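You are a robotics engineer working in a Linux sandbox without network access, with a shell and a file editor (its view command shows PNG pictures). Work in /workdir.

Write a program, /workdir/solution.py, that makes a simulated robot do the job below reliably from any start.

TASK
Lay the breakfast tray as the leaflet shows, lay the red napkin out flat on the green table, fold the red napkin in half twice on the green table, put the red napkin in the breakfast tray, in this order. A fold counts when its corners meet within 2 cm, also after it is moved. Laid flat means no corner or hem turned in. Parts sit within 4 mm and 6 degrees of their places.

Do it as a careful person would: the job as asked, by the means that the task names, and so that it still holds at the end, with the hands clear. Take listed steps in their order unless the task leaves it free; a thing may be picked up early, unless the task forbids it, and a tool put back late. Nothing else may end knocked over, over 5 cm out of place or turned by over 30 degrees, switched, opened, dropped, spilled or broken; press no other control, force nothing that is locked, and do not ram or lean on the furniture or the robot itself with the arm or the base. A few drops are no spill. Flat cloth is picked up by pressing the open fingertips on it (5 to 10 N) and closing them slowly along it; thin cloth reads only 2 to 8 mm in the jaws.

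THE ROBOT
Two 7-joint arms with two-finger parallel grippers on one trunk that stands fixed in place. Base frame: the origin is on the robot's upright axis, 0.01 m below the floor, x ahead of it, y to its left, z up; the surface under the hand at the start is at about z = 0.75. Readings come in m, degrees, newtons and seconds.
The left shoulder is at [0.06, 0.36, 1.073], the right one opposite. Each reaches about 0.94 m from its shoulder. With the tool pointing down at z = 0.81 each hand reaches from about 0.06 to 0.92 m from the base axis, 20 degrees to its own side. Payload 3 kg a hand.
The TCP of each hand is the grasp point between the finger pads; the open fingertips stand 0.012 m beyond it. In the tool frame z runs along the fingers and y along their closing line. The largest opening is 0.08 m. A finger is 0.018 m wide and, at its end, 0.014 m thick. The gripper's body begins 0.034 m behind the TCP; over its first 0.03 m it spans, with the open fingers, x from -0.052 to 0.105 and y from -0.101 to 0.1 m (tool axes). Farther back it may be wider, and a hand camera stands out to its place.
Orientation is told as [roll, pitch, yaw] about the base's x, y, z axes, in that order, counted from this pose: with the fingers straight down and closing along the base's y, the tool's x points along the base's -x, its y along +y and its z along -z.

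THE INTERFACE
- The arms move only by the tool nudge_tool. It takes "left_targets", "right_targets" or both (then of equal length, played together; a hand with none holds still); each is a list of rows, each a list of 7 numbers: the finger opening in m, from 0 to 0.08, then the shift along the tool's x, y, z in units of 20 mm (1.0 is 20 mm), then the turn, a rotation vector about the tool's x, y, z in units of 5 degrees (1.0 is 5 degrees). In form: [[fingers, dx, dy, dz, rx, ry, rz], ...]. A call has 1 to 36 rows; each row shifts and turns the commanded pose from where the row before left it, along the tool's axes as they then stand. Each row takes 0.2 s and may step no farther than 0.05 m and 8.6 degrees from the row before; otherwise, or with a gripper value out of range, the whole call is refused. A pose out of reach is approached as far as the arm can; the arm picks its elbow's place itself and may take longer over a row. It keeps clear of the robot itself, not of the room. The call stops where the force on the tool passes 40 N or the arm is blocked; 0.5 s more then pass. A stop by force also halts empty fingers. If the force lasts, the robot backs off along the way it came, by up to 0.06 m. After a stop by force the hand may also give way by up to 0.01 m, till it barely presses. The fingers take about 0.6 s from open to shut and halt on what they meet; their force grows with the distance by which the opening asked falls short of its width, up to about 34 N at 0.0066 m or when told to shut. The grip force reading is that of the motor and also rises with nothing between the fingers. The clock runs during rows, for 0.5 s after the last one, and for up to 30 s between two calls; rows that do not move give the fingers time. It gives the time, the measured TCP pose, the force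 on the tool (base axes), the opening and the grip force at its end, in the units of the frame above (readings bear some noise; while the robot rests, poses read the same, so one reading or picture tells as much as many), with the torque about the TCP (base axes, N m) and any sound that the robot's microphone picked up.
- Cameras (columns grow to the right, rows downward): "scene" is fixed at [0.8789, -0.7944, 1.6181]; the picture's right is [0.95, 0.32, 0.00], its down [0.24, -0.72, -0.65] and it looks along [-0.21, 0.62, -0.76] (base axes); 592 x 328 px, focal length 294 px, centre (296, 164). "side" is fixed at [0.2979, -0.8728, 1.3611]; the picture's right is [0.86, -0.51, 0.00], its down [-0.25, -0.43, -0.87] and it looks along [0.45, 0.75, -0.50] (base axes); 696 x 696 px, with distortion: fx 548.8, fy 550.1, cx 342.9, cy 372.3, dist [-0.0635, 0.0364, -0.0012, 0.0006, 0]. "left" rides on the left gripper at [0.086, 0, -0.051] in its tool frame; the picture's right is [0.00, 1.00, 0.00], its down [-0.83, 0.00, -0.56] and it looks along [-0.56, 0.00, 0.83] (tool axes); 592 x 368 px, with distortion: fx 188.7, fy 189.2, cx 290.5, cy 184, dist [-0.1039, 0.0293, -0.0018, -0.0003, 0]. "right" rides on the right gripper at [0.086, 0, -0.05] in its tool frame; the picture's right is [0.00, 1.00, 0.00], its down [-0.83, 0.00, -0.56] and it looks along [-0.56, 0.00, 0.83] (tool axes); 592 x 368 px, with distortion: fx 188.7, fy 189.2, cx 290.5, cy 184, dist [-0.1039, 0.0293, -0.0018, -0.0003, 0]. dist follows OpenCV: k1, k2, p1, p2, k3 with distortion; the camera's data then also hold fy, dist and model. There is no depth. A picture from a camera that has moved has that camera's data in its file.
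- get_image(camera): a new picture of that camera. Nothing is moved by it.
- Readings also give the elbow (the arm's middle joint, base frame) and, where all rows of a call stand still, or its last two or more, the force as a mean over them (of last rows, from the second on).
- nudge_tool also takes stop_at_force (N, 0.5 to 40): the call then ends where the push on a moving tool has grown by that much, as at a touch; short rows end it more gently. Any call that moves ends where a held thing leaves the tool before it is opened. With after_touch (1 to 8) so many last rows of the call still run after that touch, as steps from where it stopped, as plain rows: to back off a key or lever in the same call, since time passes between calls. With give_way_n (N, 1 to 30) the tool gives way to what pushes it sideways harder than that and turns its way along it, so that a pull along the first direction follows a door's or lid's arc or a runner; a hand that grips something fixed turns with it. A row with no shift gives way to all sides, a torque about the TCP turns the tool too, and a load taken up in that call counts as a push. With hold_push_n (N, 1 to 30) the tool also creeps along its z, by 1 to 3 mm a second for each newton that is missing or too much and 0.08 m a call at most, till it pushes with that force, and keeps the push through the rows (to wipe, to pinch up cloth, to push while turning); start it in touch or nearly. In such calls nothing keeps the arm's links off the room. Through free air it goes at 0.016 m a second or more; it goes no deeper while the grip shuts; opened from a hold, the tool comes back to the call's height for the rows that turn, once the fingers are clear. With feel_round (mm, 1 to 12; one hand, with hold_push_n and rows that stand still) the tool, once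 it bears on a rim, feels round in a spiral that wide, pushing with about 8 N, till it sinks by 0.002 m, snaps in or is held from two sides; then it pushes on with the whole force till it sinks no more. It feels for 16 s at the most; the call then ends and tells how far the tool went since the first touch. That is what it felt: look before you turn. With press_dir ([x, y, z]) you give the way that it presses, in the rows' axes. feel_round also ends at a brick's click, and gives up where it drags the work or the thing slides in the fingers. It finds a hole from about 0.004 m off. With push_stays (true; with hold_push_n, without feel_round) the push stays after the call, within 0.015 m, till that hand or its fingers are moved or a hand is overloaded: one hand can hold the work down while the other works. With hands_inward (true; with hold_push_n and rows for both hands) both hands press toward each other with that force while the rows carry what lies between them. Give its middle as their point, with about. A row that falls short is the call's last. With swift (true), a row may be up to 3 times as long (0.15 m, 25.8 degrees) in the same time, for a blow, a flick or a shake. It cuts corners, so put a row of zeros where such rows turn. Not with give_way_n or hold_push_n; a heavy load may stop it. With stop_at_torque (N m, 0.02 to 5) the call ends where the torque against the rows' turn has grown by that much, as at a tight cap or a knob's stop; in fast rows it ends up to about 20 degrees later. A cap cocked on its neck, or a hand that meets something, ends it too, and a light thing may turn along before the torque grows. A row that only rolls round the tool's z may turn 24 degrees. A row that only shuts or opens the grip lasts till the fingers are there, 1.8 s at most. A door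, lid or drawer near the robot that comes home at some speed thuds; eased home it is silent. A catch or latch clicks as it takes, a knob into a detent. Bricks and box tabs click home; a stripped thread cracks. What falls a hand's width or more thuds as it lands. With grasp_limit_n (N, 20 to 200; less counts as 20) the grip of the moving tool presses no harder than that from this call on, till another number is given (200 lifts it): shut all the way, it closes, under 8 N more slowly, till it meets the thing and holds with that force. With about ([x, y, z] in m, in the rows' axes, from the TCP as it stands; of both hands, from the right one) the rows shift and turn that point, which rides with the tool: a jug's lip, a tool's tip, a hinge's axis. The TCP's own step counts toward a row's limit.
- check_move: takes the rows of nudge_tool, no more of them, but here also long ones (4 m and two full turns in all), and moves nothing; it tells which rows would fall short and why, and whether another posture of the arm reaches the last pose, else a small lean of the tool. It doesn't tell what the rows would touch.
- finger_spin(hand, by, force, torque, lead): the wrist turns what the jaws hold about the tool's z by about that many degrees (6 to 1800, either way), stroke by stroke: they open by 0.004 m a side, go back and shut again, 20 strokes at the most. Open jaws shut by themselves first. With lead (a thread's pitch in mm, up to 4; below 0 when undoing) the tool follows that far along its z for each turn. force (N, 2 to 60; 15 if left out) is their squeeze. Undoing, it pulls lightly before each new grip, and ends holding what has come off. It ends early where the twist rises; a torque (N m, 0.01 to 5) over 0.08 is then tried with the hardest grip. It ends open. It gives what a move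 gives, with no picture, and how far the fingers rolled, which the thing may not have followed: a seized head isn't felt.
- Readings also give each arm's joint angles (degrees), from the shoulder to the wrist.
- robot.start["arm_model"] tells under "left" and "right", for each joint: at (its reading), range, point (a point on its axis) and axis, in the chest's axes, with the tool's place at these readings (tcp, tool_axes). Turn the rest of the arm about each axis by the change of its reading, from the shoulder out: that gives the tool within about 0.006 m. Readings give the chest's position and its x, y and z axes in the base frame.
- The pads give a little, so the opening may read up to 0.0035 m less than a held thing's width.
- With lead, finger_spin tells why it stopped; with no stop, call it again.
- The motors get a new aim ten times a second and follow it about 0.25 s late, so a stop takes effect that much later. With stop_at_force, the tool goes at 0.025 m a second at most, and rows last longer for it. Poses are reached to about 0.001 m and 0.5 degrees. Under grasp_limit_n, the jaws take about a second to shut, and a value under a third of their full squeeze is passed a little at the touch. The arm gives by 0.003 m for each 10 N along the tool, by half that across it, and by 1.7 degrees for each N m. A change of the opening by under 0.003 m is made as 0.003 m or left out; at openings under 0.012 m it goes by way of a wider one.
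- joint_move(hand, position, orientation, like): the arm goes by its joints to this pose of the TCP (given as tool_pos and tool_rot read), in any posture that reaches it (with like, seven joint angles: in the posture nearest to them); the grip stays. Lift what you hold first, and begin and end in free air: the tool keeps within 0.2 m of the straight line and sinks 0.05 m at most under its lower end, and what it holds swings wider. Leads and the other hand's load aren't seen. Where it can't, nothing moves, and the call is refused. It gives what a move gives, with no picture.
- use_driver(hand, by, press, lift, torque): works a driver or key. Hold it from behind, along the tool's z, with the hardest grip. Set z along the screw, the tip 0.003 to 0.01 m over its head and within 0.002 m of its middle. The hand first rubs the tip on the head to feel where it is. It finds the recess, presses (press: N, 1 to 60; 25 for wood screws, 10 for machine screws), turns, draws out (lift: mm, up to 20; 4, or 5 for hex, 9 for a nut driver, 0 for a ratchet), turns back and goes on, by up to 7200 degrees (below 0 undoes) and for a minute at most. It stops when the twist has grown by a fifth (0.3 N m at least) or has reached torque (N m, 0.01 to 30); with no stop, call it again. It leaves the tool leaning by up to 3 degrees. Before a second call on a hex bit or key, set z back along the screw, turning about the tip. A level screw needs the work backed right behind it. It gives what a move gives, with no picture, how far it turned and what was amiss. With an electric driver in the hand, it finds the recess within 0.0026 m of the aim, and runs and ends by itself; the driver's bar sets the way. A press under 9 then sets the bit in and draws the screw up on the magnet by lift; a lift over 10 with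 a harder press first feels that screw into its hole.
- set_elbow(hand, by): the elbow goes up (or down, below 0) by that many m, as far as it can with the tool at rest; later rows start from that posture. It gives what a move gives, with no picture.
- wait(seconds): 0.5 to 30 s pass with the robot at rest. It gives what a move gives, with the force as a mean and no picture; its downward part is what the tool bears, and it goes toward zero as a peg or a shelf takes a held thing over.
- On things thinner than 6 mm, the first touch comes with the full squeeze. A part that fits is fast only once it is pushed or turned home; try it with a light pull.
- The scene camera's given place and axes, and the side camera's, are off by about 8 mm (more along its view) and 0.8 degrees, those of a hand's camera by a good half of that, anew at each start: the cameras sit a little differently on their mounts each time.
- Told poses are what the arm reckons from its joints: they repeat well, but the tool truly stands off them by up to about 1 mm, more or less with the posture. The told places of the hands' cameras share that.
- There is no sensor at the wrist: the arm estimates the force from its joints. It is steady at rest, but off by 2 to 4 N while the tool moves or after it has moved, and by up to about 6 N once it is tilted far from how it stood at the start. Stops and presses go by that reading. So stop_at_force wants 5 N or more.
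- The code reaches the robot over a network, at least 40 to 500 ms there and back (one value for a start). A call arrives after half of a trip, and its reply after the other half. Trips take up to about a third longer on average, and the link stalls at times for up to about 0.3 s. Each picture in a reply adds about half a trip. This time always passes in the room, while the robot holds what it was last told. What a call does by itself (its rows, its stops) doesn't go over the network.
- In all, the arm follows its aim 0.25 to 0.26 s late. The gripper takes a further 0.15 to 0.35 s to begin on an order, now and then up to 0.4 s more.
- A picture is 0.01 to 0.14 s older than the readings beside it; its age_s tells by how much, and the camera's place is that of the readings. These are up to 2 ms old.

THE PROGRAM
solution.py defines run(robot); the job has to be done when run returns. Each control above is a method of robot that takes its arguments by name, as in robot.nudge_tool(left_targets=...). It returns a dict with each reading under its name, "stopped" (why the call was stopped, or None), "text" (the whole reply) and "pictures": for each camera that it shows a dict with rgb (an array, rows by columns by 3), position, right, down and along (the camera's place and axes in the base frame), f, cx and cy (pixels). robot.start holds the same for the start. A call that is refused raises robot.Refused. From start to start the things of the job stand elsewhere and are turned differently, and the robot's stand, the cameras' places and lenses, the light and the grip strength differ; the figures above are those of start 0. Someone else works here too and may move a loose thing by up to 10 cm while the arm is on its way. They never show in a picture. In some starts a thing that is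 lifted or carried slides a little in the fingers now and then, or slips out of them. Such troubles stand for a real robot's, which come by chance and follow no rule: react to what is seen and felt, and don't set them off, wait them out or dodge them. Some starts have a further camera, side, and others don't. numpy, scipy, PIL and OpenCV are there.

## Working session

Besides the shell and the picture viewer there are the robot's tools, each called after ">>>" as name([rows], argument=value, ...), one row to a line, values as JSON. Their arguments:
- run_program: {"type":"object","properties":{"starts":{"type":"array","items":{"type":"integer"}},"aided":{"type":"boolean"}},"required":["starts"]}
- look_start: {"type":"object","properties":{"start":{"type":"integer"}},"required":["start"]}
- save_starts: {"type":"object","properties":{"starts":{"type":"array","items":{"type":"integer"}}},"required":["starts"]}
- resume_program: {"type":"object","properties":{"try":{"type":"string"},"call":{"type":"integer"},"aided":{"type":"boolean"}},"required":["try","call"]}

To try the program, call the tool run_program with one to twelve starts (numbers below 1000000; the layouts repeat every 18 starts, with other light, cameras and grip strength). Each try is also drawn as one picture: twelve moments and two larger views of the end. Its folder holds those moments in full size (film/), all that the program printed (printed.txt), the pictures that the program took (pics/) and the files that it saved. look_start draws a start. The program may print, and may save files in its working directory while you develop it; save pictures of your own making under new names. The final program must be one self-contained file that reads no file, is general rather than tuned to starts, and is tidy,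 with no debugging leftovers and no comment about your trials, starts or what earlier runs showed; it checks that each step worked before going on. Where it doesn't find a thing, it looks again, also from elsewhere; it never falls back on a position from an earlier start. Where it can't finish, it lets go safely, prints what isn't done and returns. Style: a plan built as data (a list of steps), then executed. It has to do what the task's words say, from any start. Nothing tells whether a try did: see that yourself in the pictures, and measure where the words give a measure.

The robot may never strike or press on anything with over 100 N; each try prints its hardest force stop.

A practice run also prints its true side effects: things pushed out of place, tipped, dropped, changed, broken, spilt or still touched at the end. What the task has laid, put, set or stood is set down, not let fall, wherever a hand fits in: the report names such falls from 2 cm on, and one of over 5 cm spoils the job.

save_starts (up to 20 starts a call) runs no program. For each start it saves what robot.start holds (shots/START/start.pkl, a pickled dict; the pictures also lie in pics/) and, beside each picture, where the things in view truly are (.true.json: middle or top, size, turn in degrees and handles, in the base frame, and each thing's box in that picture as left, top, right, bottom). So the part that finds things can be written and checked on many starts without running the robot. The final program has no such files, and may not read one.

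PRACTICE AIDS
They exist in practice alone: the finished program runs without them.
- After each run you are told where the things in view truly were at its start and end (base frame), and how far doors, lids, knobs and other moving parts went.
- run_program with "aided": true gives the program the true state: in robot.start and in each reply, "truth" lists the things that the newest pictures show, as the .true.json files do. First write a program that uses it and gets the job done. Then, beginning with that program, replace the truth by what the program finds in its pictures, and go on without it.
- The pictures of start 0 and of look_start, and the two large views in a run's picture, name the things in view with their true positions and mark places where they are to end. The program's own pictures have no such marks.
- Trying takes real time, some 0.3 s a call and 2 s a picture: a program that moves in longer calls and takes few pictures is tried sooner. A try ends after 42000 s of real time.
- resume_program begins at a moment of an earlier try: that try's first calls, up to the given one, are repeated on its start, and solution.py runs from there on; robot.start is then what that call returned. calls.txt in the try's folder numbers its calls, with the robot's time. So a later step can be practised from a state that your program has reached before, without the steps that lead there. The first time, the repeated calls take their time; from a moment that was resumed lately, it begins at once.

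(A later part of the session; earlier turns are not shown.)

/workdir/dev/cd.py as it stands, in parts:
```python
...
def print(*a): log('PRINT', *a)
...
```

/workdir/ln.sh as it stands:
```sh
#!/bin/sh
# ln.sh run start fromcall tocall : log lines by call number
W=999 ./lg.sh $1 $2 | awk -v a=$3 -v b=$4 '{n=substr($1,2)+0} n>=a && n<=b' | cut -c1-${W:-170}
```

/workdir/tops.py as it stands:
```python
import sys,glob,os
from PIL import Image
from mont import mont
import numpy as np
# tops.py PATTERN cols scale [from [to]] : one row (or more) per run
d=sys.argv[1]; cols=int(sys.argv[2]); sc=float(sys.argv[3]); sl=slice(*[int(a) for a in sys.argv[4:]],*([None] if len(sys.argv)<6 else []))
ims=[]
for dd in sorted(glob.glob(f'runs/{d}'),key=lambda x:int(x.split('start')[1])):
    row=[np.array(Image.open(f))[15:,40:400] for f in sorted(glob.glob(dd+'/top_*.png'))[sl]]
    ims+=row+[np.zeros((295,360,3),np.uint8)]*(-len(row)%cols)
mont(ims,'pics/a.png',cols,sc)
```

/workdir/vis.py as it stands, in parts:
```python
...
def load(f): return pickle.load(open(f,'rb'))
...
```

>>> run_program(starts=[37,38,39,40,41,42,44,45,46], aided=true)

```text
start 37: the program ran to its end; ended at 2343 s after 1093 calls; force stops 0; side effects: none; picture: runs/073_start37/film.png
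truly, at the start (base frame, m): blue juice glass middle [0.432, -0.012, 0.776], turned -88.0 degrees; white egg cup middle [0.528, 0.131, 0.761], turned -163.0 degrees; small honey jar middle [0.364, 0.11, 0.758], turned -6.0 degrees; salt shaker middle [0.704, 0.238, 0.767], turned -78.0 degrees; white egg middle [0.684, 0.071, 0.755], turned 84.0 degrees; red napkin middle [0.61, -0.161, 0.755], its own corners [[0.535, -0.102, 0.736], [0.519, -0.187, 0.74], [0.594, -0.206, 0.76], [0.702, -0.129, 0.736]], 27% lying open; green table top [0.661, -0.168, 0.735], turned -78.0 degrees; breakfast tray top [0.546, -0.524, 0.741], turned -78.0 degrees; egg rest middle [0.333, 0.183, 0.742], turned -78.0 degrees; breakfast tray middle [0.579, -0.517, 0.744], turned -78.0 degrees
truly, at the end (base frame, m): blue juice glass middle [0.682, -0.415, 0.782], turned -153.0 degrees; white egg cup middle [0.694, -0.474, 0.767], turned 107.0 degrees; small honey jar middle [0.706, -0.528, 0.764], turned 54.0 degrees; salt shaker middle [0.715, -0.581, 0.773], turned -2.0 degrees; white egg middle [0.694, -0.474, 0.805], turned 161.0 degrees; red napkin middle [0.63, 0.019, 0.738], its own corners [[0.594, -0.232, 0.736], [0.418, 0.071, 0.736], [0.592, 0.218, 0.737], [0.787, -0.085, 0.748]], 76% lying open; green table top [0.661, -0.168, 0.735], turned -78.0 degrees; breakfast tray top [0.546, -0.524, 0.741], turned -78.0 degrees; egg rest middle [0.333, 0.183, 0.742], turned -78.0 degrees

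start 38: the program ran to its end; ended at 2314 s after 1073 calls; force stops 1, the hardest at 42 N; side effects: none; picture: runs/073_start38/film.png
truly, at the start (base frame, m): blue juice glass middle [0.664, 0.347, 0.79], turned 133.0 degrees; white egg cup middle [0.365, 0.269, 0.775], turned -88.0 degrees; small honey jar middle [0.519, 0.188, 0.772], turned -82.0 degrees; salt shaker middle [0.419, 0.339, 0.781], turned 140.0 degrees; white egg middle [0.505, 0.316, 0.769], turned 120.0 degrees; red napkin middle [0.552, 0.026, 0.771], its own corners [[0.478, 0.083, 0.758], [0.459, -0.001, 0.755], [0.544, -0.014, 0.774], [0.612, 0.093, 0.749]], 26% lying open; green table top [0.636, -0.012, 0.749], turned -80.0 degrees; breakfast tray top [0.51, -0.363, 0.755], turned -80.0 degrees; egg rest middle [0.321, 0.35, 0.756], turned -80.0 degrees; breakfast tray middle [0.543, -0.358, 0.758], turned -80.0 degrees; breakfast tray leaflet middle [0.868, -0.227, 0.882], turned -77.0 degrees
truly, at the end (base frame, m): blue juice glass middle [0.65, -0.26, 0.796], turned 115.0 degrees; white egg cup middle [0.659, -0.317, 0.781], turned -177.0 degrees; small honey jar middle [0.668, -0.374, 0.778], turned -7.0 degrees; salt shaker middle [0.676, -0.426, 0.787], turned -160.0 degrees; white egg middle [0.659, -0.317, 0.819], turned 159.0 degrees; red napkin middle [0.532, 0.131, 0.764], its own corners [[0.587, 0.107, 0.758], [0.469, -0.035, 0.749], [0.579, 0.159, 0.749], [0.638, 0.317, 0.752]], 35% lying open; green table top [0.636, -0.012, 0.749], turned -80.0 degrees; breakfast tray top [0.51, -0.364, 0.755], turned -80.0 degrees; egg rest middle [0.321, 0.35, 0.756], turned -80.0 degrees; breakfast tray leaflet middle [0.876, -0.23, 0.882],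 turned -78.0 degrees; breakfast tray middle [0.543, -0.358, 0.758], turned -80.0 degrees

start 39: the program ran to its end; ended at 2305 s after 1056 calls; force stops 1, the hardest at 40 N; side effects: none; picture: runs/073_start39/film.png
truly, at the start (base frame, m): blue juice glass middle [0.822, 0.163, 0.784], turned -35.0 degrees; white egg cup middle [0.513, 0.113, 0.769], turned -177.0 degrees; small honey jar middle [0.625, 0.07, 0.766], turned 128.0 degrees; salt shaker middle [0.408, 0.079, 0.775], turned 156.0 degrees; white egg middle [0.696, 0.129, 0.763], turned -167.0 degrees; red napkin middle [0.656, -0.207, 0.765], its own corners [[0.631, -0.09, 0.763], [0.567, -0.216, 0.746], [0.634, -0.255, 0.767], [0.748, -0.198, 0.743]], 26% lying open; green table top [0.705, -0.159, 0.743], turned -87.0 degrees; breakfast tray top [0.537, -0.492, 0.749], turned -87.0 degrees; breakfast tray middle [0.571, -0.49, 0.752], turned -87.0 degrees
truly, at the end (base frame, m): blue juice glass middle [0.687, -0.405, 0.79], turned -35.0 degrees; white egg cup middle [0.69, -0.465, 0.775], turned 78.0 degrees; small honey jar middle [0.694, -0.521, 0.772], turned 174.0 degrees; salt shaker middle [0.696, -0.573, 0.781], turned -159.0 degrees; white egg middle [0.69, -0.465, 0.813], turned -147.0 degrees; red napkin middle [0.696, -0.033, 0.748], its own corners [[0.689, 0.181, 0.759], [0.566, 0.053, 0.743], [0.609, -0.15, 0.75], [0.619, -0.121, 0.744]], 46% lying open; green table top [0.705, -0.159, 0.743], turned -87.0 degrees; breakfast tray top [0.537, -0.492, 0.749], turned -87.0 degrees; breakfast tray leaflet middle [0.91, -0.404, 0.875], turned -92.0 degrees; egg rest middle [0.435, 0.239, 0.75], turned -87.0 degrees

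start 40: the program ran to its end; ended at 2341 s after 1069 calls; force stops 0; side effects: none; picture: runs/073_start40/film.png
truly, at the start (base frame, m): blue juice glass middle [0.539, 0.211, 0.775], turned -38.0 degrees; white egg cup middle [0.732, 0.215, 0.76], turned -128.0 degrees; small honey jar middle [0.532, 0.292, 0.757], turned -101.0 degrees; salt shaker middle [0.619, 0.324, 0.766], turned -69.0 degrees; white egg middle [0.762, 0.306, 0.754], turned -45.0 degrees; red napkin middle [0.632, -0.028, 0.756], its own corners [[0.583, 0.066, 0.735], [0.535, -0.026, 0.743], [0.603, -0.16, 0.735], [0.708, 0.006, 0.735]], 28% lying open; green table top [0.744, -0.025, 0.734], turned -96.0 degrees; breakfast tray top [0.527, -0.33, 0.74], turned -96.0 degrees; egg rest middle [0.538, 0.408, 0.741], turned -96.0 degrees; breakfast tray middle [0.561, -0.333, 0.743], turned -96.0 degrees; breakfast tray leaflet middle [0.937, -0.257, 0.867], turned -94.0 degrees
truly, at the end (base frame, m): blue juice glass middle [0.689, -0.268, 0.781], turned -38.0 degrees; white egg cup middle [0.683, -0.326, 0.766], turned 128.0 degrees; small honey jar middle [0.678, -0.384, 0.763], turned -56.0 degrees; salt shaker middle [0.672, -0.436, 0.772], turned -24.0 degrees; white egg middle [0.683, -0.326, 0.804], turned 144.0 degrees; red napkin middle [0.657, 0.026, 0.737], its own corners [[0.473, 0.199, 0.735], [0.5, -0.155, 0.741], [0.736, -0.126, 0.74], [0.745, 0.199, 0.738]], 81% lying open; green table top [0.744, -0.025, 0.734], turned -96.0 degrees; breakfast tray top [0.527, -0.33, 0.74], turned -96.0 degrees; egg rest middle [0.538, 0.408, 0.741], turned -96.0 degrees; breakfast tray middle [0.561, -0.334, 0.743], turned -96.0 degrees

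start 41: the program ran to its end; ended at 2350 s after 1077 calls; force stops 0; side effects: none; picture: runs/073_start41/film.png
truly, at the start (base frame, m): blue juice glass middle [0.608, 0.106, 0.779], turned 62.0 degrees; white egg cup middle [0.808, 0.168, 0.764], turned 113.0 degrees; small honey jar middle [0.694, 0.241, 0.761], turned -146.0 degrees; salt shaker middle [0.564, 0.214, 0.77], turned -49.0 degrees; white egg middle [0.412, 0.123, 0.758], turned 116.0 degrees; red napkin middle [0.566, -0.08, 0.758], its own corners [[0.534, 0.01, 0.741], [0.477, -0.071, 0.74], [0.527, -0.112, 0.763], [0.64, -0.084, 0.738]], 25% lying open; green table top [0.666, -0.147, 0.738], turned -101.0 degrees; breakfast tray top [0.422, -0.43, 0.744], turned -101.0 degrees; breakfast tray leaflet middle [0.816, -0.408, 0.87], turned -103.0 degrees; egg rest middle [0.5, 0.304, 0.745], turned -101.0 degrees; breakfast tray middle [0.455, -0.437, 0.747], turned -101.0 degrees
truly, at the end (base frame, m): blue juice glass middle [0.59, -0.382, 0.785], turned 62.0 degrees; white egg cup middle [0.579, -0.44, 0.77], turned -8.0 degrees; small honey jar middle [0.567, -0.496, 0.767], turned -116.0 degrees; salt shaker middle [0.557, -0.547, 0.776], turned -18.0 degrees; white egg middle [0.579, -0.44, 0.808], turned 136.0 degrees; red napkin middle [0.642, 0.003, 0.74], its own corners [[0.738, 0.144, 0.746], [0.69, -0.201, 0.74], [0.435, -0.133, 0.738], [0.536, 0.201, 0.738]], 80% lying open; green table top [0.666, -0.147, 0.738], turned -101.0 degrees; breakfast tray top [0.422, -0.43, 0.744], turned -101.0 degrees; egg rest middle [0.5, 0.304, 0.745], turned -101.0 degrees; breakfast tray middle [0.456, -0.437, 0.747], turned -101.0 degrees

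start 42: the program ran to its end; ended at 2315 s after 969 calls; force stops 0; side effects: none; picture: runs/073_start42/film.png
truly, at the start (base frame, m): blue juice glass middle [0.812, -0.028, 0.788], turned 33.0 degrees; white egg cup middle [0.561, 0.147, 0.773], turned -75.0 degrees; small honey jar middle [0.54, 0.061, 0.77], turned -172.0 degrees; salt shaker middle [0.746, 0.219, 0.779], turned 164.0 degrees; white egg middle [0.477, 0.208, 0.767], turned 14.0 degrees; red napkin middle [0.666, -0.08, 0.77], its own corners [[0.629, 0.014, 0.747], [0.575, -0.072, 0.749], [0.631, -0.118, 0.798], [0.732, -0.069, 0.747]], 25% lying open; green table top [0.704, -0.141, 0.747], turned -100.0 degrees; breakfast tray top [0.468, -0.431, 0.753], turned -100.0 degrees; breakfast tray middle [0.502, -0.437, 0.756], turned -100.0 degrees; egg rest middle [0.526, 0.305, 0.754], turned -100.0 degrees
truly, at the end (base frame, m): blue juice glass middle [0.633, -0.379, 0.794], turned 49.0 degrees; white egg cup middle [0.624, -0.437, 0.779], turned 166.0 degrees; small honey jar middle [0.615, -0.492, 0.776], turned -112.0 degrees; salt shaker middle [0.605, -0.545, 0.785], turned -162.0 degrees; white egg middle [0.624, -0.437, 0.817], turned 140.0 degrees; red napkin middle [0.673, 0.013, 0.75], its own corners [[0.476, -0.131, 0.747], [0.755, -0.179, 0.747], [0.775, 0.156, 0.749], [0.554, 0.219, 0.762]], 75% lying open; green table top [0.704, -0.141, 0.747], turned -100.0 degrees; breakfast tray top [0.468, -0.431, 0.753], turned -100.0 degrees; egg rest middle [0.526, 0.305, 0.754], turned -100.0 degrees; breakfast tray middle [0.502, -0.437, 0.756], turned -100.0 degrees

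start 44: the program ran to its end; ended at 2351 s after 1107 calls; force stops 0; side effects: none; picture: runs/073_start44/film.png
truly, at the start (base frame, m): blue juice glass middle [0.684, 0.289, 0.781], turned -95.0 degrees; white egg cup middle [0.555, 0.289, 0.766], turned -84.0 degrees; small honey jar middle [0.484, 0.189, 0.763], turned -155.0 degrees; salt shaker middle [0.777, 0.237, 0.772], turned 175.0 degrees; white egg middle [0.412, 0.023, 0.759], turned 4.0 degrees; red napkin middle [0.546, -0.047, 0.761], its own corners [[0.501, 0.039, 0.74], [0.456, -0.044, 0.746], [0.526, -0.077, 0.782], [0.648, -0.014, 0.74]], 27% lying open; green table top [0.648, -0.122, 0.74], turned -95.0 degrees; breakfast tray top [0.436, -0.429, 0.746], turned -95.0 degrees; breakfast tray middle [0.469, -0.432, 0.749], turned -95.0 degrees; egg rest middle [0.435, 0.309, 0.747], turned -95.0 degrees; breakfast tray leaflet middle [0.852, -0.369, 0.872], turned -97.0 degrees
truly, at the end (base frame, m): blue juice glass middle [0.596, -0.363, 0.787], turned -95.0 degrees; white egg cup middle [0.591, -0.422, 0.772], turned 173.0 degrees; small honey jar middle [0.586, -0.479, 0.769], turned -110.0 degrees; salt shaker middle [0.582, -0.531, 0.778], turned -140.0 degrees; white egg middle [0.591, -0.422, 0.81], turned 174.0 degrees; red napkin middle [0.667, -0.006, 0.747], its own corners [[0.66, -0.17, 0.779], [0.528, -0.02, 0.749], [0.666, 0.16, 0.741], [0.549, -0.012, 0.771]], 34% lying open; green table top [0.648, -0.122, 0.74], turned -95.0 degrees; breakfast tray top [0.436, -0.429, 0.746], turned -95.0 degrees; breakfast tray leaflet middle [0.854, -0.37, 0.872], turned -98.0 degrees; egg rest middle [0.435, 0.309, 0.747], turned -95.0 degrees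; breakfast tray middle [0.469, -0.432, 0.749], turned -95.0 degrees

start 45: the program ran to its end; ended at 2349 s after 1016 calls; force stops 0; side effects: none; picture: runs/073_start45/film.png
truly, at the start (base frame, m): blue juice glass middle [0.584, 0.149, 0.788], turned -14.0 degrees; white egg cup middle [0.763, 0.372, 0.773], turned -86.0 degrees; small honey jar middle [0.684, 0.113, 0.77], turned 65.0 degrees; salt shaker middle [0.529, 0.282, 0.779], turned 170.0 degrees; white egg middle [0.365, 0.164, 0.767], turned 11.0 degrees; red napkin middle [0.54, -0.046, 0.767], its own corners [[0.482, 0.032, 0.748], [0.451, -0.057, 0.75], [0.503, -0.097, 0.756], [0.655, -0.046, 0.748]], 28% lying open; green table top [0.649, -0.058, 0.747], turned -86.0 degrees; breakfast tray top [0.489, -0.396, 0.753], turned -86.0 degrees; egg rest middle [0.369, 0.332, 0.754], turned -86.0 degrees; breakfast tray middle [0.523, -0.394, 0.756], turned -86.0 degrees; breakfast tray leaflet middle [0.883, -0.261, 0.88], turned -88.0 degrees
truly, at the end (base frame, m): blue juice glass middle [0.637, -0.306, 0.794], turned -15.0 degrees; white egg cup middle [0.642, -0.364, 0.779], turned 170.0 degrees; small honey jar middle [0.647, -0.421, 0.776], turned 110.0 degrees; salt shaker middle [0.65, -0.473, 0.785], turned -145.0 degrees; white egg middle [0.642, -0.364, 0.817], turned 154.0 degrees; red napkin middle [0.633, -0.034, 0.749], its own corners [[0.699, -0.19, 0.748], [0.752, 0.15, 0.757], [0.431, 0.125, 0.748], [0.508, -0.213, 0.748]], 79% lying open; green table top [0.649, -0.058, 0.747], turned -86.0 degrees; breakfast tray top [0.489, -0.396, 0.753], turned -86.0 degrees; breakfast tray middle [0.523, -0.394, 0.756], turned -86.0 degrees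; egg rest middle [0.369, 0.332, 0.754], turned -86.0 degrees; breakfast tray leaflet middle [0.883, -0.261, 0.88], turned -88.0 degrees

start 46: the program ran to its end; ended at 2361 s after 964 calls; force stops 2, the hardest at 40 N; side effects: none; picture: runs/073_start46/film.png
truly, at the start (base frame, m): blue juice glass middle [0.653, 0.185, 0.779], turned -46.0 degrees; white egg cup middle [0.465, 0.212, 0.764], turned 55.0 degrees; small honey jar middle [0.385, 0.039, 0.761], turned -172.0 degrees; salt shaker middle [0.368, 0.197, 0.77], turned -148.0 degrees; white egg middle [0.635, 0.03, 0.758], turned 80.0 degrees; red napkin middle [0.472, -0.13, 0.76], its own corners [[0.403, -0.066, 0.739], [0.387, -0.182, 0.742], [0.461, -0.231, 0.75], [0.555, -0.048, 0.739]], 27% lying open; green table top [0.563, -0.142, 0.738], turned -91.0 degrees; breakfast tray top [0.371, -0.462, 0.744], turned -91.0 degrees; breakfast tray leaflet middle [0.754, -0.312, 0.871], turned -90.0 degrees; breakfast tray middle [0.405, -0.463, 0.747], turned -91.0 degrees; egg rest middle [0.323, 0.274, 0.745], turned -91.0 degrees
truly, at the end (base frame, m): blue juice glass middle [0.527, -0.387, 0.785], turned 165.0 degrees; white egg cup middle [0.525, -0.446, 0.77], turned -50.0 degrees; small honey jar middle [0.524, -0.504, 0.767], turned -128.0 degrees; salt shaker middle [0.522, -0.556, 0.776], turned -103.0 degrees; white egg middle [0.525, -0.446, 0.809], turned 148.0 degrees; red napkin middle [0.689, 0.124, 0.742], its own corners [[0.529, -0.056, 0.75], [0.753, -0.057, 0.739], [0.712, 0.296, 0.74], [0.544, 0.307, 0.747]], 71% lying open; green table top [0.563, -0.142, 0.738], turned -91.0 degrees; breakfast tray top [0.37, -0.463, 0.744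], turned -91.0 degrees; breakfast tray leaflet middle [0.714, -0.337, 0.871], turned -71.0 degrees; egg rest middle [0.323, 0.274, 0.745], turned -91.0 degrees
```

```bash
cd /workdir; sort -k2 -n /tmp/mem.log | tail -2; python3 sq.py 073; grep -h -E "Traceback|Error" runs/073*/log.txt | head; grep -h -E "PROBE" runs/073*/log.txt | cut -c1-200
```

```text
37: one=.41 342S^=.46 372S^=.54 399S^=.64 426C^=.62 447S^ xl 462S^=.32 491S^ xr 506S^=.63 one=.35 550S^=.5 578C^=.79 599C^=.68 620S^ xr 635S^=.61 662S^=.6 689S^=.62 720S^ xl one=.33 752S^ xl 771S^=.89 841S^ xl 879S^=.73 907S^=.84 934C^=.77 955C^=.73 976T^=.78 1004C^=.79 1025C^=.76 1046C^ <lie flat>=.75 1069T^=.76
38: one=.34 231S^=.37 260S^ <measured one> 287S^=.72 315S^=.67 342S^ xl 357S^=.63 384S^=.67 411T^=.72 one=.34 455S^=.5 484T^=.67 511S^=.45 537S^ xl 552S^=.51 579S^ xl 594S^ xr 609S^=.49 one=.38 652S^ xr 667S^=.43 697S^ xr 712S^=.46 742S^=.64 769S^ xr 784S^=.47 813S^=.57 one=.34 861S^=.47 888S^=.72 915S^ xl 930S^=.71 958S^ xr 973S^=.67 1000S^ xl 1015S^=.41 xl one=.35
39: one=.38 228S^=.49 258S^=.69 285S^ xl 300S^=.74 326S^=.71 353T^=.72 380T^=.68 405S^=.7 one=.34 448S^ xr 463S^ xr 478C^=.67 499S^=.69 526S^=.68 552C^=.77 572C^=.75 593T^=.73 one=.37 638S^ <lie flat>=.68 666C^=.71 688T^=.8 714C^=.81 736C^=.71 756C^=.75 777T^=.72 804S^=.61 830S^ <lie flat>=.48 860S^=.49 886S^=.42 916S^=.68 942S^=.56 one=.38 986S^ xr 1001S^=.4 1030S^=.46
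40: 227S^=.33 256S^=.43 286S^=.62 312S^=.41 338S^=.33 367S^=.2 396S^=.24 425S^ <lie flat>=.62 one=.45 471S^=.46 501S^=.41 527S^=.62 553S^ xl 568S^=.47 598S^=.8 624S^=.77 650C^=.76 670T^ xr 686S^=.56 715S^=.7 744C^=.78 764C^=.75 784C^=.78 804C^=.7 824S^=.66 850C^ <lie flat>=.71 873C^=.72 893S^ xr 909S^=.77 935S^ xr 950S^=.68 976S^=.76 one=.37 1019S^=.52 1045S^=.81
41: one=.32 216S^=.31 245S^=.62 274T^=.77 301C^=.83 322C^=.82 343C^=.76 364T^ <lie flat>=.8 393C^=.78 414C^=.7 435T^=.72 461S^ xr 477S^=.76 504C^=.77 525S^=.77 552C^=.76 572S^ xl 587S^=.67 one=.34 631S^=.36 661S^=.37 690S^ xl 705S^=.3 735S^=.29 765S^=.28 794S^=.54 821S^=.74 one=.44 864S^=.42 893S^ <lie flat>=.73 922S^ xr 938C^=.72 959S^=.79 985T^=.77 1012C^=.81 1032C^=.77 1053T^=.8
42: one=.23 one=.21 one=.34 283S^=.68 310S^ xr 326S^ xr 341S^=.46 368S^=.72 395T^=.78 421C^=.78 442C^=.76 462T^=.78 489C^=.76 509C^ <lie flat>=.8 532C^=.79 552C^=.75 573C^=.8 593S^ xl 609T^=.79 636S^ xl 651S^=.72 677T^=.79 704T^=.81 730S^=.77 756T^=.78 783C^=.79 803S^=.77 829T^ <lie flat>=.75 857C^=.78 878C^=.7 898S^=.6 925S^=.75 951C^=.75
44: 270S^=.4 299S^=.54 328S^=.74 355C^=.66 375S^ xr 390S^=.64 417S^ xl 432S^=.77 one=.35 475S^=.58 504S^=.43 534S^ xr 551S^=.32 581S^=.29 610S^=.69 637S^=.74 663C^=.75 one=.36 700S^ xr 716S^=.42 745S^=.36 774S^=.69 801T^=.75 830C^=.68 850S^ xr 865S^=.72 one=.29 909S^ xr 924S^=.43 954S^=.35 983S^=.61 1010S^=.37 1039S^ xr <fell short> <fell short> <fell short> <fell short> <fell short> <fell short> <fell short> <fell short> <fell short> <fell short> <fell short> <fell short> <fell short> <fell short>
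45: 211S^=.32 240S^=.41 269S^=.5 295S^=.31 325S^ xl 340S^=.44 370S^=.64 399S^=.42 one=.53 446S^=.65 473S^=.42 502S^=.68 528S^ <lie flat>=.39 563S^ xl 578S^=.79 606C^=.76 627T^=.72 654S^=.74 681T^=.72 708C^ xl 723S^=.74 749T^=.8 777C^=.7 797C^=.74 819C^=.75 839C^=.8 861T^ xl 876S^=.8 902C^=.77 924T^=.7 950S^=.73 977C^=.73 998C^=.79
46: one=.3 one=.35 271S^=.45 300S^=.42 329S^=.46 358S^=.58 384S^=.57 413S^ xr one=.31 447S^=.45 476S^=.35 505S^ <measured one> 531S^=.5 557S^=.49 583S^=.6 609S^ xr 624S^=.62 xl one=.44 684S^=.24 713S^=.31 741S^ <fell short> 765S^=.25 794S^ <fell short> 819S^=.56 845S^ <measured one> 871S^=.54 one=.38 915S^=.73 941S^=.71sort: cannot read: /tmp/mem.log: No such file or directory
```

```bash
cd /workdir && python3 tops.py '073_start41' 6 0.8 2 20 && ./ln.sh 073 41 300 365 | head -50; diff src_old7/85_lift.py src/85_lift.py | head -220
```

```text
[301 538s] HANG2 calm -11
[305 550s] PINCH l gap 0.048 1.7 [-192 276] yaw -18 lean 0 sw 4
[305 550s] PINCH r gap 0.048 2.3 [-173 -8] yaw -8 lean 0 sw 1
[310 563s] lay ([27 141] -11 run60 [1.7 2.3] [[-253 -245 0] [-13 -119 8] [-27 103 22] [-337 112 5]])
[315 578s] let_go_of_hem [[-205 -238 0] [37 -159 0] [9 179 4] [-274 113 5]]
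[319 583s] sheet [333 354 290 372] 7 ([[-196 -97 0] [45 -12 1] [18 319 6] [-268 254 5]] 0.83 17)
[322 588s] HANG2 calm -11
[326 601s] PINCH l gap 0.048 2.3 [-243 218] yaw -1 lean 0 sw 7
[326 601s] PINCH r gap 0.048 2.3 [-184 -54] yaw -4 lean 0 sw 1
[331 616s] lay ([27 123] -11 run110 [2.3 2.3] [[-17 -114 9] [-257 -161 0] [-276 193 0] [-17 123 11]])
[336 627s] let_go_of_hem [[9 -161 1] [-206 -171 0] [-225 178 0] [31 170 9]]
[340 632s] sheet [312 361 301 372] 8 ([[13 -50 1] [-199 -49 0] [-217 300 0] [45 293 5]] 0.82 20)
[343 637s] HANG2 calm -11
[347 650s] PINCH l gap 0.048 2.3 [-202 259] yaw -14 lean 0 sw 11
[347 650s] PINCH r gap 0.048 2.3 [-189 -22] yaw -12 lean 0 sw 1
[352 663s] lay ([18 141] -11 run60 [2.3 2.3] [[-244 -209 0] [-12 -117 20] [-24 118 8] [-281 160 5]])
[357 678s] let_go_of_hem [[-196 -226 0] [26 -159 1] [25 186 0] [-234 140 5]]
[361 683s] sheet [311 367 279 361] 13 ([[-197 -85 0] [22 -16 1] [28 314 1] [-235 281 5]] 0.76 28)
[364 688s] HANG2 taut -11
14,15c14,15
< # and how they are to stand about its middle when they take it next.
< Drape = namedtuple("Drape", "length width run height next_stance")
---
> # by what angle their fingers trail, and how they are to stand about its middle when they take it next.
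> Drape = namedtuple("Drape", "length width run height trail next_stances")
29,33c29
<         distances = -chart.depth_in(mask)
<         return lambda points: chart.read(distances, points, 1)
< 
<     def on_table(points):
<         return 1.5 * (bench.table_half - 0.025 - abs(placed(inverse(bench.table), points)[:, :2])).min(axis=1)
---
>         return chart.read(-chart.depth_in(mask), ends, 1)
36c32,36
<         return np.min([margin(ends + offset) for offset in offsets], axis=0)
---
>         """For each end, the least that the margin comes to at these offsets from it."""
>         cells = np.round(offsets @ bench.table[:3, :2] / (3 * chart.cell)).astype(int)
>         shape = np.zeros([2 * abs(cells).max() + 1] * 2, np.uint8)
>         shape[tuple(cells.T + abs(cells).max())] = 1
>         return cv2.erode(margin.astype(np.float32), shape, borderType=cv2.BORDER_REPLICATE)
39a40,41
>     ends = chart.point(np.moveaxis(np.indices(np.array(chart.bare.shape) // 3 + 20), 0, -1) * 3 - 30)
>     on_table, off_wall = 1.5 * (bench.within_edges(ends) - 0.03), 2 * bench.before_wall(ends) - 0.02
42c44,45
<     ends = chart.points[::3, ::3].reshape(-1, 3)
---
>     stations = [(stance, 0, LOW_RANGE, 0.02), (stance, drape.run, HIGH_RANGE, 0.08)]
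>     stations += [(poses, drape.length / 2 - 0.015, EASY_RANGE, 0.01) for poses in drape.next_stances]
47c50
<         lying, swept = (placed(lane, box((0.015 - length, 0.015), across, (0, 0), 0.03)[::2])
---
>         lying, swept = (placed(lane, box((0.015 - length, 0.015), across, (0, 0), 0.03))
51,52d53
<         stations = [(stance, 0, LOW_RANGE, 0.02), (stance, drape.run, HIGH_RANGE, 0.08),
<                     (drape.next_stance, drape.length / 2 - 0.015, EASY_RANGE, 0.01)]
56,57c57,58
<                 stretch = norm((ends + tool[:3, 3] - bench.arms.shoulder[hand])[:, :2])
<                 body = placed(tool, HAND_BODY[::7])
---
>                 stretch = norm((ends + tool[:3, 3] - bench.arms.shoulder[hand])[..., :2])
>                 body = placed(tool, HAND_BODY)
59c60
<                             2 * least(bench.before_wall, body) - 0.02]
---
>                             least(off_wall, body)]
61c62
<         tightness += 6 * (ends[:, 1] - drape.length / 2 * lane[1, 0]) ** 2
---
>         tightness += 6 * (ends[..., 1] - drape.length / 2 * lane[1, 0]) ** 2
63,64c64,65
<             end = ends[tightness.argmin()]
<             lanes.append((tightness.min(), np.r_[end[:2], drape.height, facing]))
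---
>             end = ends.reshape(-1, 3)[tightness.argmin()]
>             lanes.append((tightness.min(), np.r_[end[:2], drape.height, facing, drape.trail]))
78c79
<     return np.r_[place[:2] - back * heading(place[3])[:2], height, place[3]]
---
>     return np.r_[place[:2] - back * heading(place[3])[:2], height, place[3:]]
88c89
<     """Pinches that are led as one. A place tells where their middle is: [x, y, height, heading]."""
---
>     """Pinches that are led as one. A place tells where their middle is: [x, y, height, heading, trail]."""
95c96
<         self.place = np.r_[middle - UP * bench.top, facing]
---
>         self.place = np.r_[middle - UP * bench.top, facing, 0]
106a108,110
>         if place[4]:
>             tilt = min(place[4], np.interp(place[2], (0.02, 0.12), (0, 65)))
>             return {hand: tipped(p, -heading(place[3]), tilt) for hand, p in poses.items()}
158c162
<         """Set the fingertips on the cloth and take it along as each hand makes its level motion."""
---
>         """Set the fingertips on the cloth and take it along as each hand goes through its level motions."""
162,163c166,167
<         arms.follow({hand: [carried(arms.aim[hand], motion)] for hand, motion in motions.items()}, 0.035,
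<                     hold_push_n=RESTING_PUSH)
---
>         arms.follow({hand: [carried(arms.aim[hand], motion) for motion in way] for hand, way in motions.items()},
>                     0.035, hold_push_n=RESTING_PUSH)
207,210d210
< 
<     def toe_out(self, angle):
<         for p in self.offsets.values():
<             p[5] += np.sign(p[1]) * angle
```

View /workdir/pics/a.png

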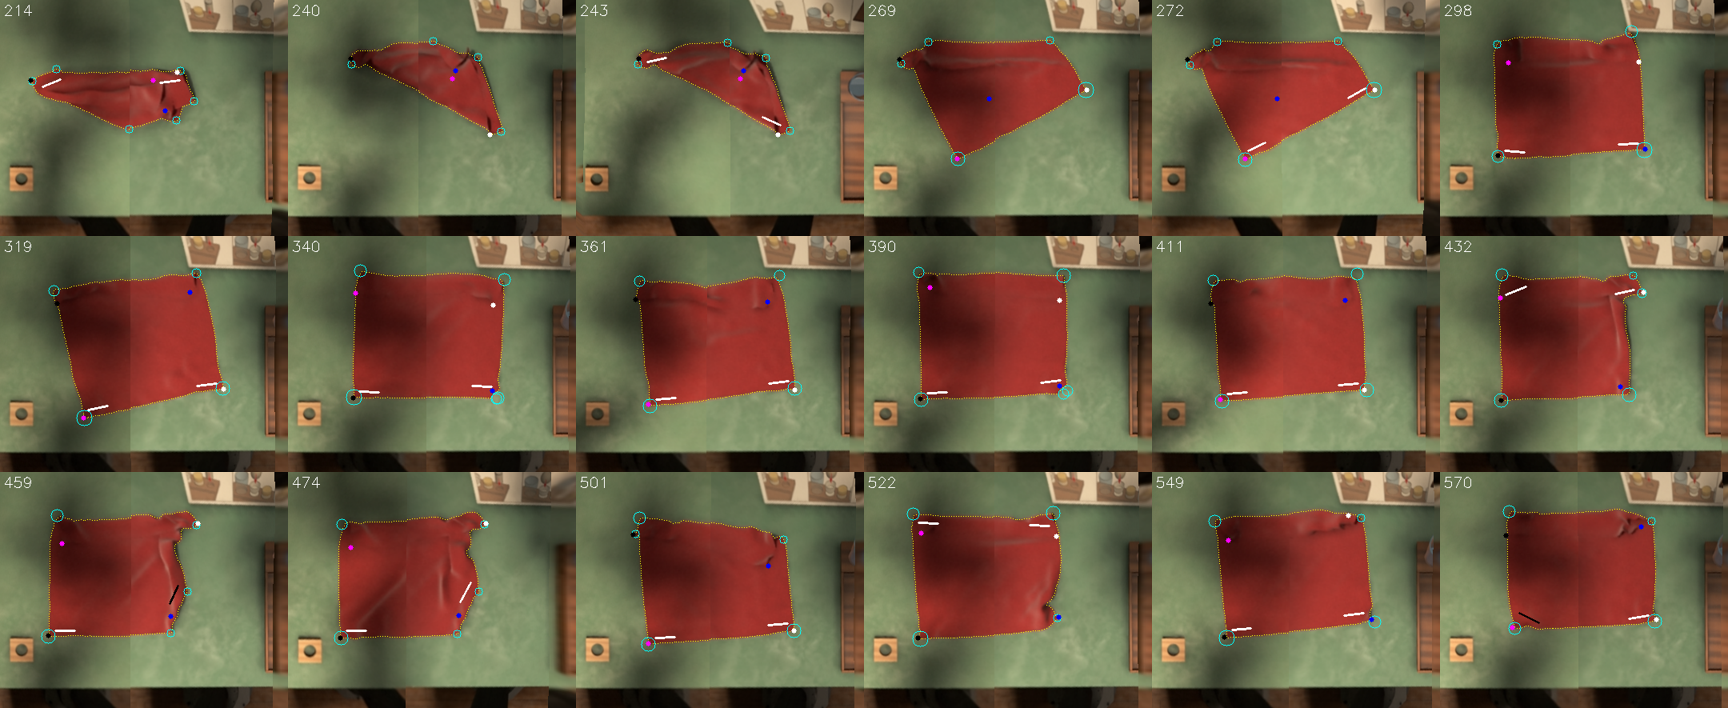

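```bash
cd /workdir && diff src_old5/90_napkin.py src/90_napkin.py | grep -n -A28 "def hang_by_two" | head -90; grep -n "def descent" -A6 src_old5/85_lift.py; grep -n "def lay" -A10 src_old5/85_lift.py;  grep -n "def hang_by_two" -A28 src_old5/90_napkin.py; grep -h -E "\] lay " runs/051_start3[0-4]/log.txt runs/063_start19/log.txt | cut -c1-150 | shuf -n 25 --random-source=lib.py
```

```text
109:< def hang_by_two_corners(bench, lift, lane, taut):
110-<     """Lift the napkin, shake it out and lay it down again."""
111----
112:> def hang_by_two_corners(bench, lift, lane, drape, taut):
113->     """Lift the napkin, shake it out unless it hangs taut, and lay it down with a long run if there is room for one."""
114-84a91,92
115->     times = {hand: count_near(pinch.pose, bench.last_held) + 1 + (bench.arms.opening(hand) > ONE_LAYER_READS)
116->              for hand, pinch in lift.pinches.items()}
117-86,87d93
118-<     lift.shake(-0.08 * UP)
119-<     lift.check()
120-88a95,96
121->         lift.shake(-0.08 * UP)
122->         lift.check()
123-90,93c98,102
124-<     lift.shake(-0.09 * bench.table[:3, 0])
125-<     drape = BY_A_HEM if lift.span() < NAPKIN - 0.03 else BY_A_DIAGONAL
126-<     lanes = (option for _, option in find_lanes(bench, lift.stance(), drape, [lane[3]]))
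127-<     lane = next((option for option in lanes if lift.can_pass(*descent(option, drape))), lane)
128----
129->         lift.shake(-0.09 * bench.table[:3, 0])
130->     if lift.span() + 2 * drape.length > 2.9 * NAPKIN:
131->         drape = BY_A_DIAGONAL
132->     ways = (way for way in ways_to_lay(bench, lift.stance(), drape, [lane[3]]) if lift.can_pass(*descent(*way)))
133->     lane, drape = next(ways, (lane, drape._replace(run=drape.length)))
134-97c106
135-<     bench.tried = list(bench.arms.aim.values())
136----
137->     bench.tried, bench.last_held = [], [bench.arms.aim[hand] for hand in HANDS for _ in range(times[hand])]
138-105c114
139-<         tightness, lane = find_lanes(bench, stance, BY_A_CORNER, (-125, -105, -85, -60, 60, 85, 105, 125))[0]
140----
63:def descent(lane, drape):
64-    """The places that the hands pass as they lay cloth down in this lane."""
65-    return [behind(lane, drape.run, drape.length + 0.025), behind(lane, drape.length + 0.02, drape.length - 0.01),
66-            behind(lane, 0.02, drape.height + 0.005), lane]
67-
68-
69-class Lift:
178:    def lay(self, lane, drape, speed):
179-        """Let the hanging hem graze the table, then sink while going ahead, so that the cloth trails out flat."""
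180-        start, *onward = descent(lane, drape)
181-        self.bench.napkin = at_height(behind(lane, drape.length / 2, 0)[:3], self.bench.top)
182-        self.lead(start, speed=0.2)
183-        self.arms.rest(1.5)
184-        self.lead(*onward, speed=speed)
185-
186-    def unpinch(self):
187-        """Open the fingers while they press, which smooths their pleat out."""
188-        self.touch_down()
82:def hang_by_two_corners(bench, lift, lane, taut):
83-    """Lift the napkin, shake it out and lay it down again."""
84-    lift.take()
85-    lift.lead(*way_up(lift, lane), speed=0.2)
86-    lift.shake(-0.08 * UP)
87-    lift.check()
88-    if not taut:
89-        lift.stretch()
90-    lift.shake(-0.09 * bench.table[:3, 0])
91-    drape = BY_A_HEM if lift.span() < NAPKIN - 0.03 else BY_A_DIAGONAL
92-    lanes = (option for _, option in find_lanes(bench, lift.stance(), drape, [lane[3]]))
93-    lane = next((option for option in lanes if lift.can_pass(*descent(option, drape))), lane)
94-    lift.lay(behind(lane, SPLAY, drape.height), drape._replace(run=drape.run - SPLAY), 0.15)
95-    lift.let_go_of_hem()
96-    lift.withdraw()
97-    bench.tried = list(bench.arms.aim.values())
98-
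99-
100-def hang_by_one_corner(bench, sheet):
101-    """Lift the napkin by one point and lay it across the table at full length: its far tip is then a corner."""
102-    options = []
103-    for hand in HANDS:
104-        stance = {hand: pose([0, 0, 0], MIDDLE_YAW[hand])}
105-        tightness, lane = find_lanes(bench, stance, BY_A_CORNER, (-125, -105, -85, -60, 60, 85, 105, 125))[0]
106-        options += [(cost - 0.02 * corner.squareness + 0.05 * tightness, hand, pinch, lane) for corner in sheet.corners
107-                    for cost, pinch in corner_pinches(bench, sheet, hand, corner, sheet.middle - corner.point, 0)]
108-    if not options:
109-        raise Setback("no hand can take the napkin where it lies")
110-    _, hand, pinch, lane = min(options, key=lambda option: option[0])
[251 473s] lay ([73, 311], 60, [2.4, 79.4], [[-243, 90, 1], [-283, 67, 2], [-137, 1, 1], [-82, -4, 2]])
[756 1588s] lay ([26, 169], -5, [3.1, 2.0], [[-342, -119, 1], [-248, 165, 1], [21, 139, 55], [18, -127, 19]])
[454 942s] lay ([-141, 250], 175, [2.0, 2.4], [[20, 94, 25], [-2, -47, 55], [-274, -63, 23], [-340, 93, 1]])
[418 930s] lay ([-52, 5], -41, [2.2, 2.2], [[-166, 190, 2], [-168, -179, 2], [-157, -188, 3], [-159, 184, 1]])
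[589 1343s] lay ([27, 41], 4, [3.5, 2.6], [[11, 108, 21], [-123, -148, 1], [-82, -170, 1], [-74, 108, 1]])
[475 1077s] lay ([16, 149], 12, 'run10', [1.9, 2.1], [[-54, 132, 34], [-21, -142, 20], [-228, -194, 1], [-236, 143, 10]])
[849 1790s] lay ([-141, 241], 175, [2.4, 2.4], [[16, 128, 18], [22, -163, 19], [-297, -213, 24], [-344, 144, 1]])
[698 1638s] lay ([11, 320], 85, [2.6, 80.0], [[-172, -91, 5], [-73, -37, 4], [-244, -28, 1], [-318, 52, 17]])
[346 757s] lay ([-266, 50], 184, [1.9, 2.2], [[18, -132, 39], [16, 117, 17], [-314, 182, 1], [-303, -168, 1]])
[378 776s] lay ([35, 169], -5, [2.0, 2.4], [[-342, -117, 1], [-270, 208, 1], [-20, 102, 1], [20, -105, 18]])
[617 1411s] lay ([-266, 41], 184, [2.6, 1.8], [[-54, -185, 1], [6, 148, 37], [-286, -25, 1], [-117, -138, 1]])
[797 1676s] lay ([26, 169], -5, [2.4, 2.4], [[-346, -111, 1], [-241, 137, 5], [-1, 141, 50], [17, -114, 18]])
[774 1576s] lay ([29, 68], 2, [2.3, 2.1], [[-100, -185, 0], [-149, 172, 4], [-114, 172, 1], [-128, -179, 1]])
[856 1737s] lay ([-273, 68], 182, [2.6, 2.2], [[27, 57, 0], [21, -129, 24], [26, -137, 37], [15, 129, 21]])
[567 1279s] lay ([11, 320], 85, [2.3, 80.0], [[-26, 8, 1], [-250, 27, 1], [-300, 17, 1], [-128, 15, 2]])
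[642 1474s] lay ([-266, 41], 184, [2.3, 2.2], [[-27, -170, 1], [20, 135, 19], [-304, 29, 1], [-160, -100, 17]])
[289 585s] lay ([-141, 241], 175, [2.0, 2.4], [[9, 146, 25], [39, -159, 10], [-263, -138, 1], [-278, 167, 1]])
[903 1911s] lay ([26, 169], -5, [2.0, 2.4], [[-340, -177, 3], [-319, 180, 23], [20, 129, 24], [1, -130, 16]])
[656 1321s] lay ([-264, 68], 182, [2.0, 2.1], [[-319, 81, 0], [-178, -217, 1], [-43, -119, 1], [2, 172, 18]])
[269 467s] lay ([25, 140], 12, 'run10', [2.2, 2.2], [[4, 179, 25], [-143, -96, 12], [-150, -157, 2], [-271, 43, 1]])
[404 834s] lay ([-141, 241], 175, [2.0, 2.4], [[18, 131, 17], [-7, -139, 6], [-263, -152, 1], [-348, 139, 1]])
[728 1635s] lay ([34, 167], 12, 'run60', [1.9, 3.2], [[-53, 167, 1], [-190, -110, 11], [-103, -71, 19], [-24, -87, 33]])
[395 746s] lay ([-273, 68], 182, [2.2, 2.2], [[-338, 191, 0], [-331, -178, 0], [22, -129, 20], [20, 135, 22]])
[683 1434s] lay ([-141, 241], 175, [2.0, 2.4], [[8, 126, 23], [-40, -109, 1], [-318, -170, 1], [-304, 170, 1]])
[704 1430s] lay ([-273, 77], 182, [2.1, 2.2], [[-309, 181, 0], [-337, -184, 0], [24, -126, 24], [17, 127, 21]])
```

```bash
cd /workdir && python3 - <<'E'
import pickle,numpy as np
D=pickle.load(open('runs/073_start41/data.pkl','rb'))
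for n,r in D['joints']:
    if 324<=n<=337: print(n,r['left_tool_pos'],r['left_tool_rot'],r['right_tool_pos'],r['right_tool_rot'])
E
sed -n 325,336p runs/073_start41/calls.txt | cut -c1-150; grep -h -E "\] lay " runs/063_start19/log.txt runs/063_start35/log.txt | cut -c1-150 | head -30
```

```text
324 [0.4726, 0.1128, 0.7551] [0.1, 0.3, -0.9] [0.4757, -0.1661, 0.7542] [-0.2, -0.2, -4.0]
325 [0.4736, 0.0887, 0.7513] [0.1, 0.0, -0.7] [0.4787, -0.1421, 0.7513] [-0.1, -0.4, -3.9]
326 [0.4717, 0.0889, 0.7558] [0.2, 0.2, -0.7] [0.4766, -0.1424, 0.756] [-0.2, -0.2, -3.9]
327 [0.5871, 0.1292, 1.1581] [0.0, 0.0, -12.9] [0.5459, -0.0984, 1.157] [-0.1, 0.3, -15.9]
329 [0.277, 0.1728, 1.1235] [0.0, 0.0, -12.8] [0.236, -0.0541, 1.1244] [0.0, 0.3, -15.9]
330 [0.2771, 0.1728, 1.1235] [0.0, 0.0, -12.8] [0.236, -0.0541, 1.1244] [0.0, 0.3, -15.9]
331 [0.7405, 0.0777, 0.7782] [0.0, 0.0, -12.8] [0.6968, -0.1468, 0.7772] [0.0, 0.2, -15.9]
332 [0.7213, 0.0784, 0.7602] [0.0, 0.0, -12.8] [0.6761, -0.1401, 0.7595] [0.0, 0.2, -15.9]
333 [0.7216, 0.0786, 0.7555] [0.0, 0.0, -12.8] [0.6769, -0.1407, 0.7539] [0.0, 0.2, -15.9]
334 [0.7217, 0.0786, 0.7554] [0.0, 0.0, -12.8] [0.6768, -0.1407, 0.754] [0.0, 0.2, -15.9]
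335 [0.7258, 0.0964, 0.7548] [-0.1, -0.3, -12.8] [0.6721, -0.1572, 0.752] [0.1, -0.4, -15.9]
336 [0.7683, 0.1051, 0.7513] [-0.3, -0.4, -12.8] [0.7067, -0.1842, 0.752] [0.1, -0.3, -15.9]
337 [0.7685, 0.1079, 0.8087] [-0.1, -0.3, -12.7] [0.707, -0.1857, 0.8087] [0.1, -0.2, -15.9]
325 600.0 s nudge_tool
326 601.0 s nudge_tool
327 604.6 s nudge_tool
328 604.9 s check_move
329 607.9 s nudge_tool
330 610.0 s wait
331 615.9 s nudge_tool
332 617.9 s nudge_tool
333 618.9 s nudge_tool
334 620.9 s nudge_tool
335 624.5 s nudge_tool
336 626.7 s nudge_tool
[246 415s] lay ([-162, -31], -105, 'run10', [79.6, 2.5], [[-401, -90, 10], [-152, 42, 1], [-3, -5, 51], [-271, 36, 1]])
[269 467s] lay ([25, 140], 12, 'run10', [2.2, 2.2], [[4, 179, 25], [-143, -96, 12], [-150, -157, 2], [-271, 43, 1]])
[297 531s] lay ([106, 176], 12, 'run60', [2.2, 2.2], [[-277, 202, 1], [-283, -163, 11], [-30, -122, 17], [-17, 112, 10]])
[323 738s] lay ([-160, 203], 192, 'run10', [1.9, 2.1], [[18, -148, 20], [-28, 144, 26], [-303, 210, 1], [-324, -153, 15]])
[381 862s] lay ([16, 149], 12, 'run10', [2.2, 2.2], [[-341, 166, 1], [-255, -118, 1], [2, -139, 62], [8, 140, 25]])
[419 953s] lay ([79, 176], 12, 'run60', [2.2, 1.9], [[-19, 138, 12], [-55, -159, 12], [-260, -185, 1], [-259, 175, 1]])
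[475 1077s] lay ([16, 149], 12, 'run10', [1.9, 2.1], [[-54, 132, 34], [-21, -142, 20], [-228, -194, 1], [-236, 143, 10]])
[501 1137s] lay ([-223, 176], 192, 'run60', [1.8, 2.1], [[-314, -202, 1], [-329, 170, 1], [25, 126, 14], [23, -132, 51]])
[581 1300s] lay ([-144, 284], 147, 'run130', [2.1, 2.2], [[-166, -185, 8], [-167, 189, 1], [-159, 186, 2], [-161, -181, 6]])
[609 1355s] lay ([0, 167], 12, 'run130', [2.9, 3.2], [[-136, -96, 1], [-148, -96, 3], [-146, -91, 3], [-175, -47, 1]])
[681 1523s] lay ([-162, -31], -105, 'run10', [80.0, 3.7], [[-116, -30, 1], [-32, -43, 2], [-55, -102, 1], [-82, -67, 1]])
[702 1581s] lay ([-180, 23], -125, 'run10', [2.9, 80.0], [[-254, 14, 1], [-81, -46, 11], [-65, -22, 14], [-29, 11, 19]])
[728 1635s] lay ([34, 167], 12, 'run60', [1.9, 3.2], [[-53, 167, 1], [-190, -110, 11], [-103, -71, 19], [-24, -87, 33]])
[757 1692s] lay ([16, 167], 12, 'run60', [2.4, 2.2], [[-28, 107, 15], [-13, -127, 15], [-304, -109, 1], [-186, 74, 4]])
[784 1757s] lay ([16, 167], 12, 'run-20', [3.9, 2.2], [[-29, 149, 18], [-87, 21, 6], [-5, -147, 6], [-122, 132, 1]])
[830 1864s] lay ([106, 176], 12, 'run110', [4.3, 3.7], [[-20, 141, 1], [-35, -115, 15], [-42, -129, 34], [-6, 139, 21]])
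[247 419s] lay ([81, 284], 60, 'run10', [4.1, 80.0], [[-27, 48, 1], [-5, 18, 1], [-264, 26, 1], [-253, -65, 0]])
[270 484s] lay ([7, 23], 8, 'run-20', [3.2, 2.3], [[-115, 181, 4], [-41, 165, 3], [-199, -54, 1], [-41, -158, 1]])
[297 674s] lay ([7, 23], 8, 'run110', [4.1, 2.3], [[-132, 102, 13], [-8, 120, 38], [-15, -106, 4], [-219, -22, 1]])
[326 744s] lay ([7, 23], 8, 'run110', [1.7, 2.6], [[-201, 171, 7], [-216, -17, 4], [-26, -115, 28], [-74, 40, 1]])
[352 816s] lay ([-20, 86], 8, 'run60', [2.0, 15.1], [[-14, 196, 21], [-185, -22, 12], [-26, -184, 67], [-15, -23, 1]])
[381 882s] lay ([7, 32], 8, 'run110', [2.3, 2.0], [[6, 152, 7], [-271, 73, 9], [-110, -230, 1], [-39, -3, 3]])
[407 943s] lay ([7, 23], 8, 'run110', [2.0, 2.6], [[-255, 160, 4], [-16, 123, 3], [-55, -95, 32], [-220, -192, 1]])
[432 1003s] lay ([-295, 23], 188, 'run10', [2.3, 2.0], [[25, -130, 13], [-285, -159, 1], [-328, 181, 1], [-33, 119, 1]])
[488 1142s] lay ([81, 284], 60, 'run10', [2.0, 79.8], [[-284, 51, 23], [-6, -33, 15], [-175, 28, 1], [-399, -42, 1]])
[512 1204s] lay ([7, 23], 8, 'run110', [2.3, 4.3], [[-13, -134, 10], [-3, 156, 1], [-134, 125, 1], [-82, -100, 47]])
[541 1275s] lay ([-2, 32], 8, 'run110', [2.0, 4.1], [[2, -94, 17], [-141, 8, 5], [-23, 127, 1], [-31, -57, 40]])
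[564 1337s] lay ([81, 284], 60, 'run10', [5.2, 80.0], [[2, 3, 12], [-288, 52, 2], [-144, 94, 1], [-17, 36, 38]])
[584 1393s] lay ([81, 284], 60, 'run10', [3.2, 80.0], [[30, 16, 21], [-234, 72, 1], [-220, -8, 1], [-11, 18, 0]])
[604 1448s] lay ([81, 284], 60, 'run10', [2.0, 80.0], [[-347, 29, 1], [-129, 40, 9], [-23, -14, 6], [-287, -37, 19]])
```

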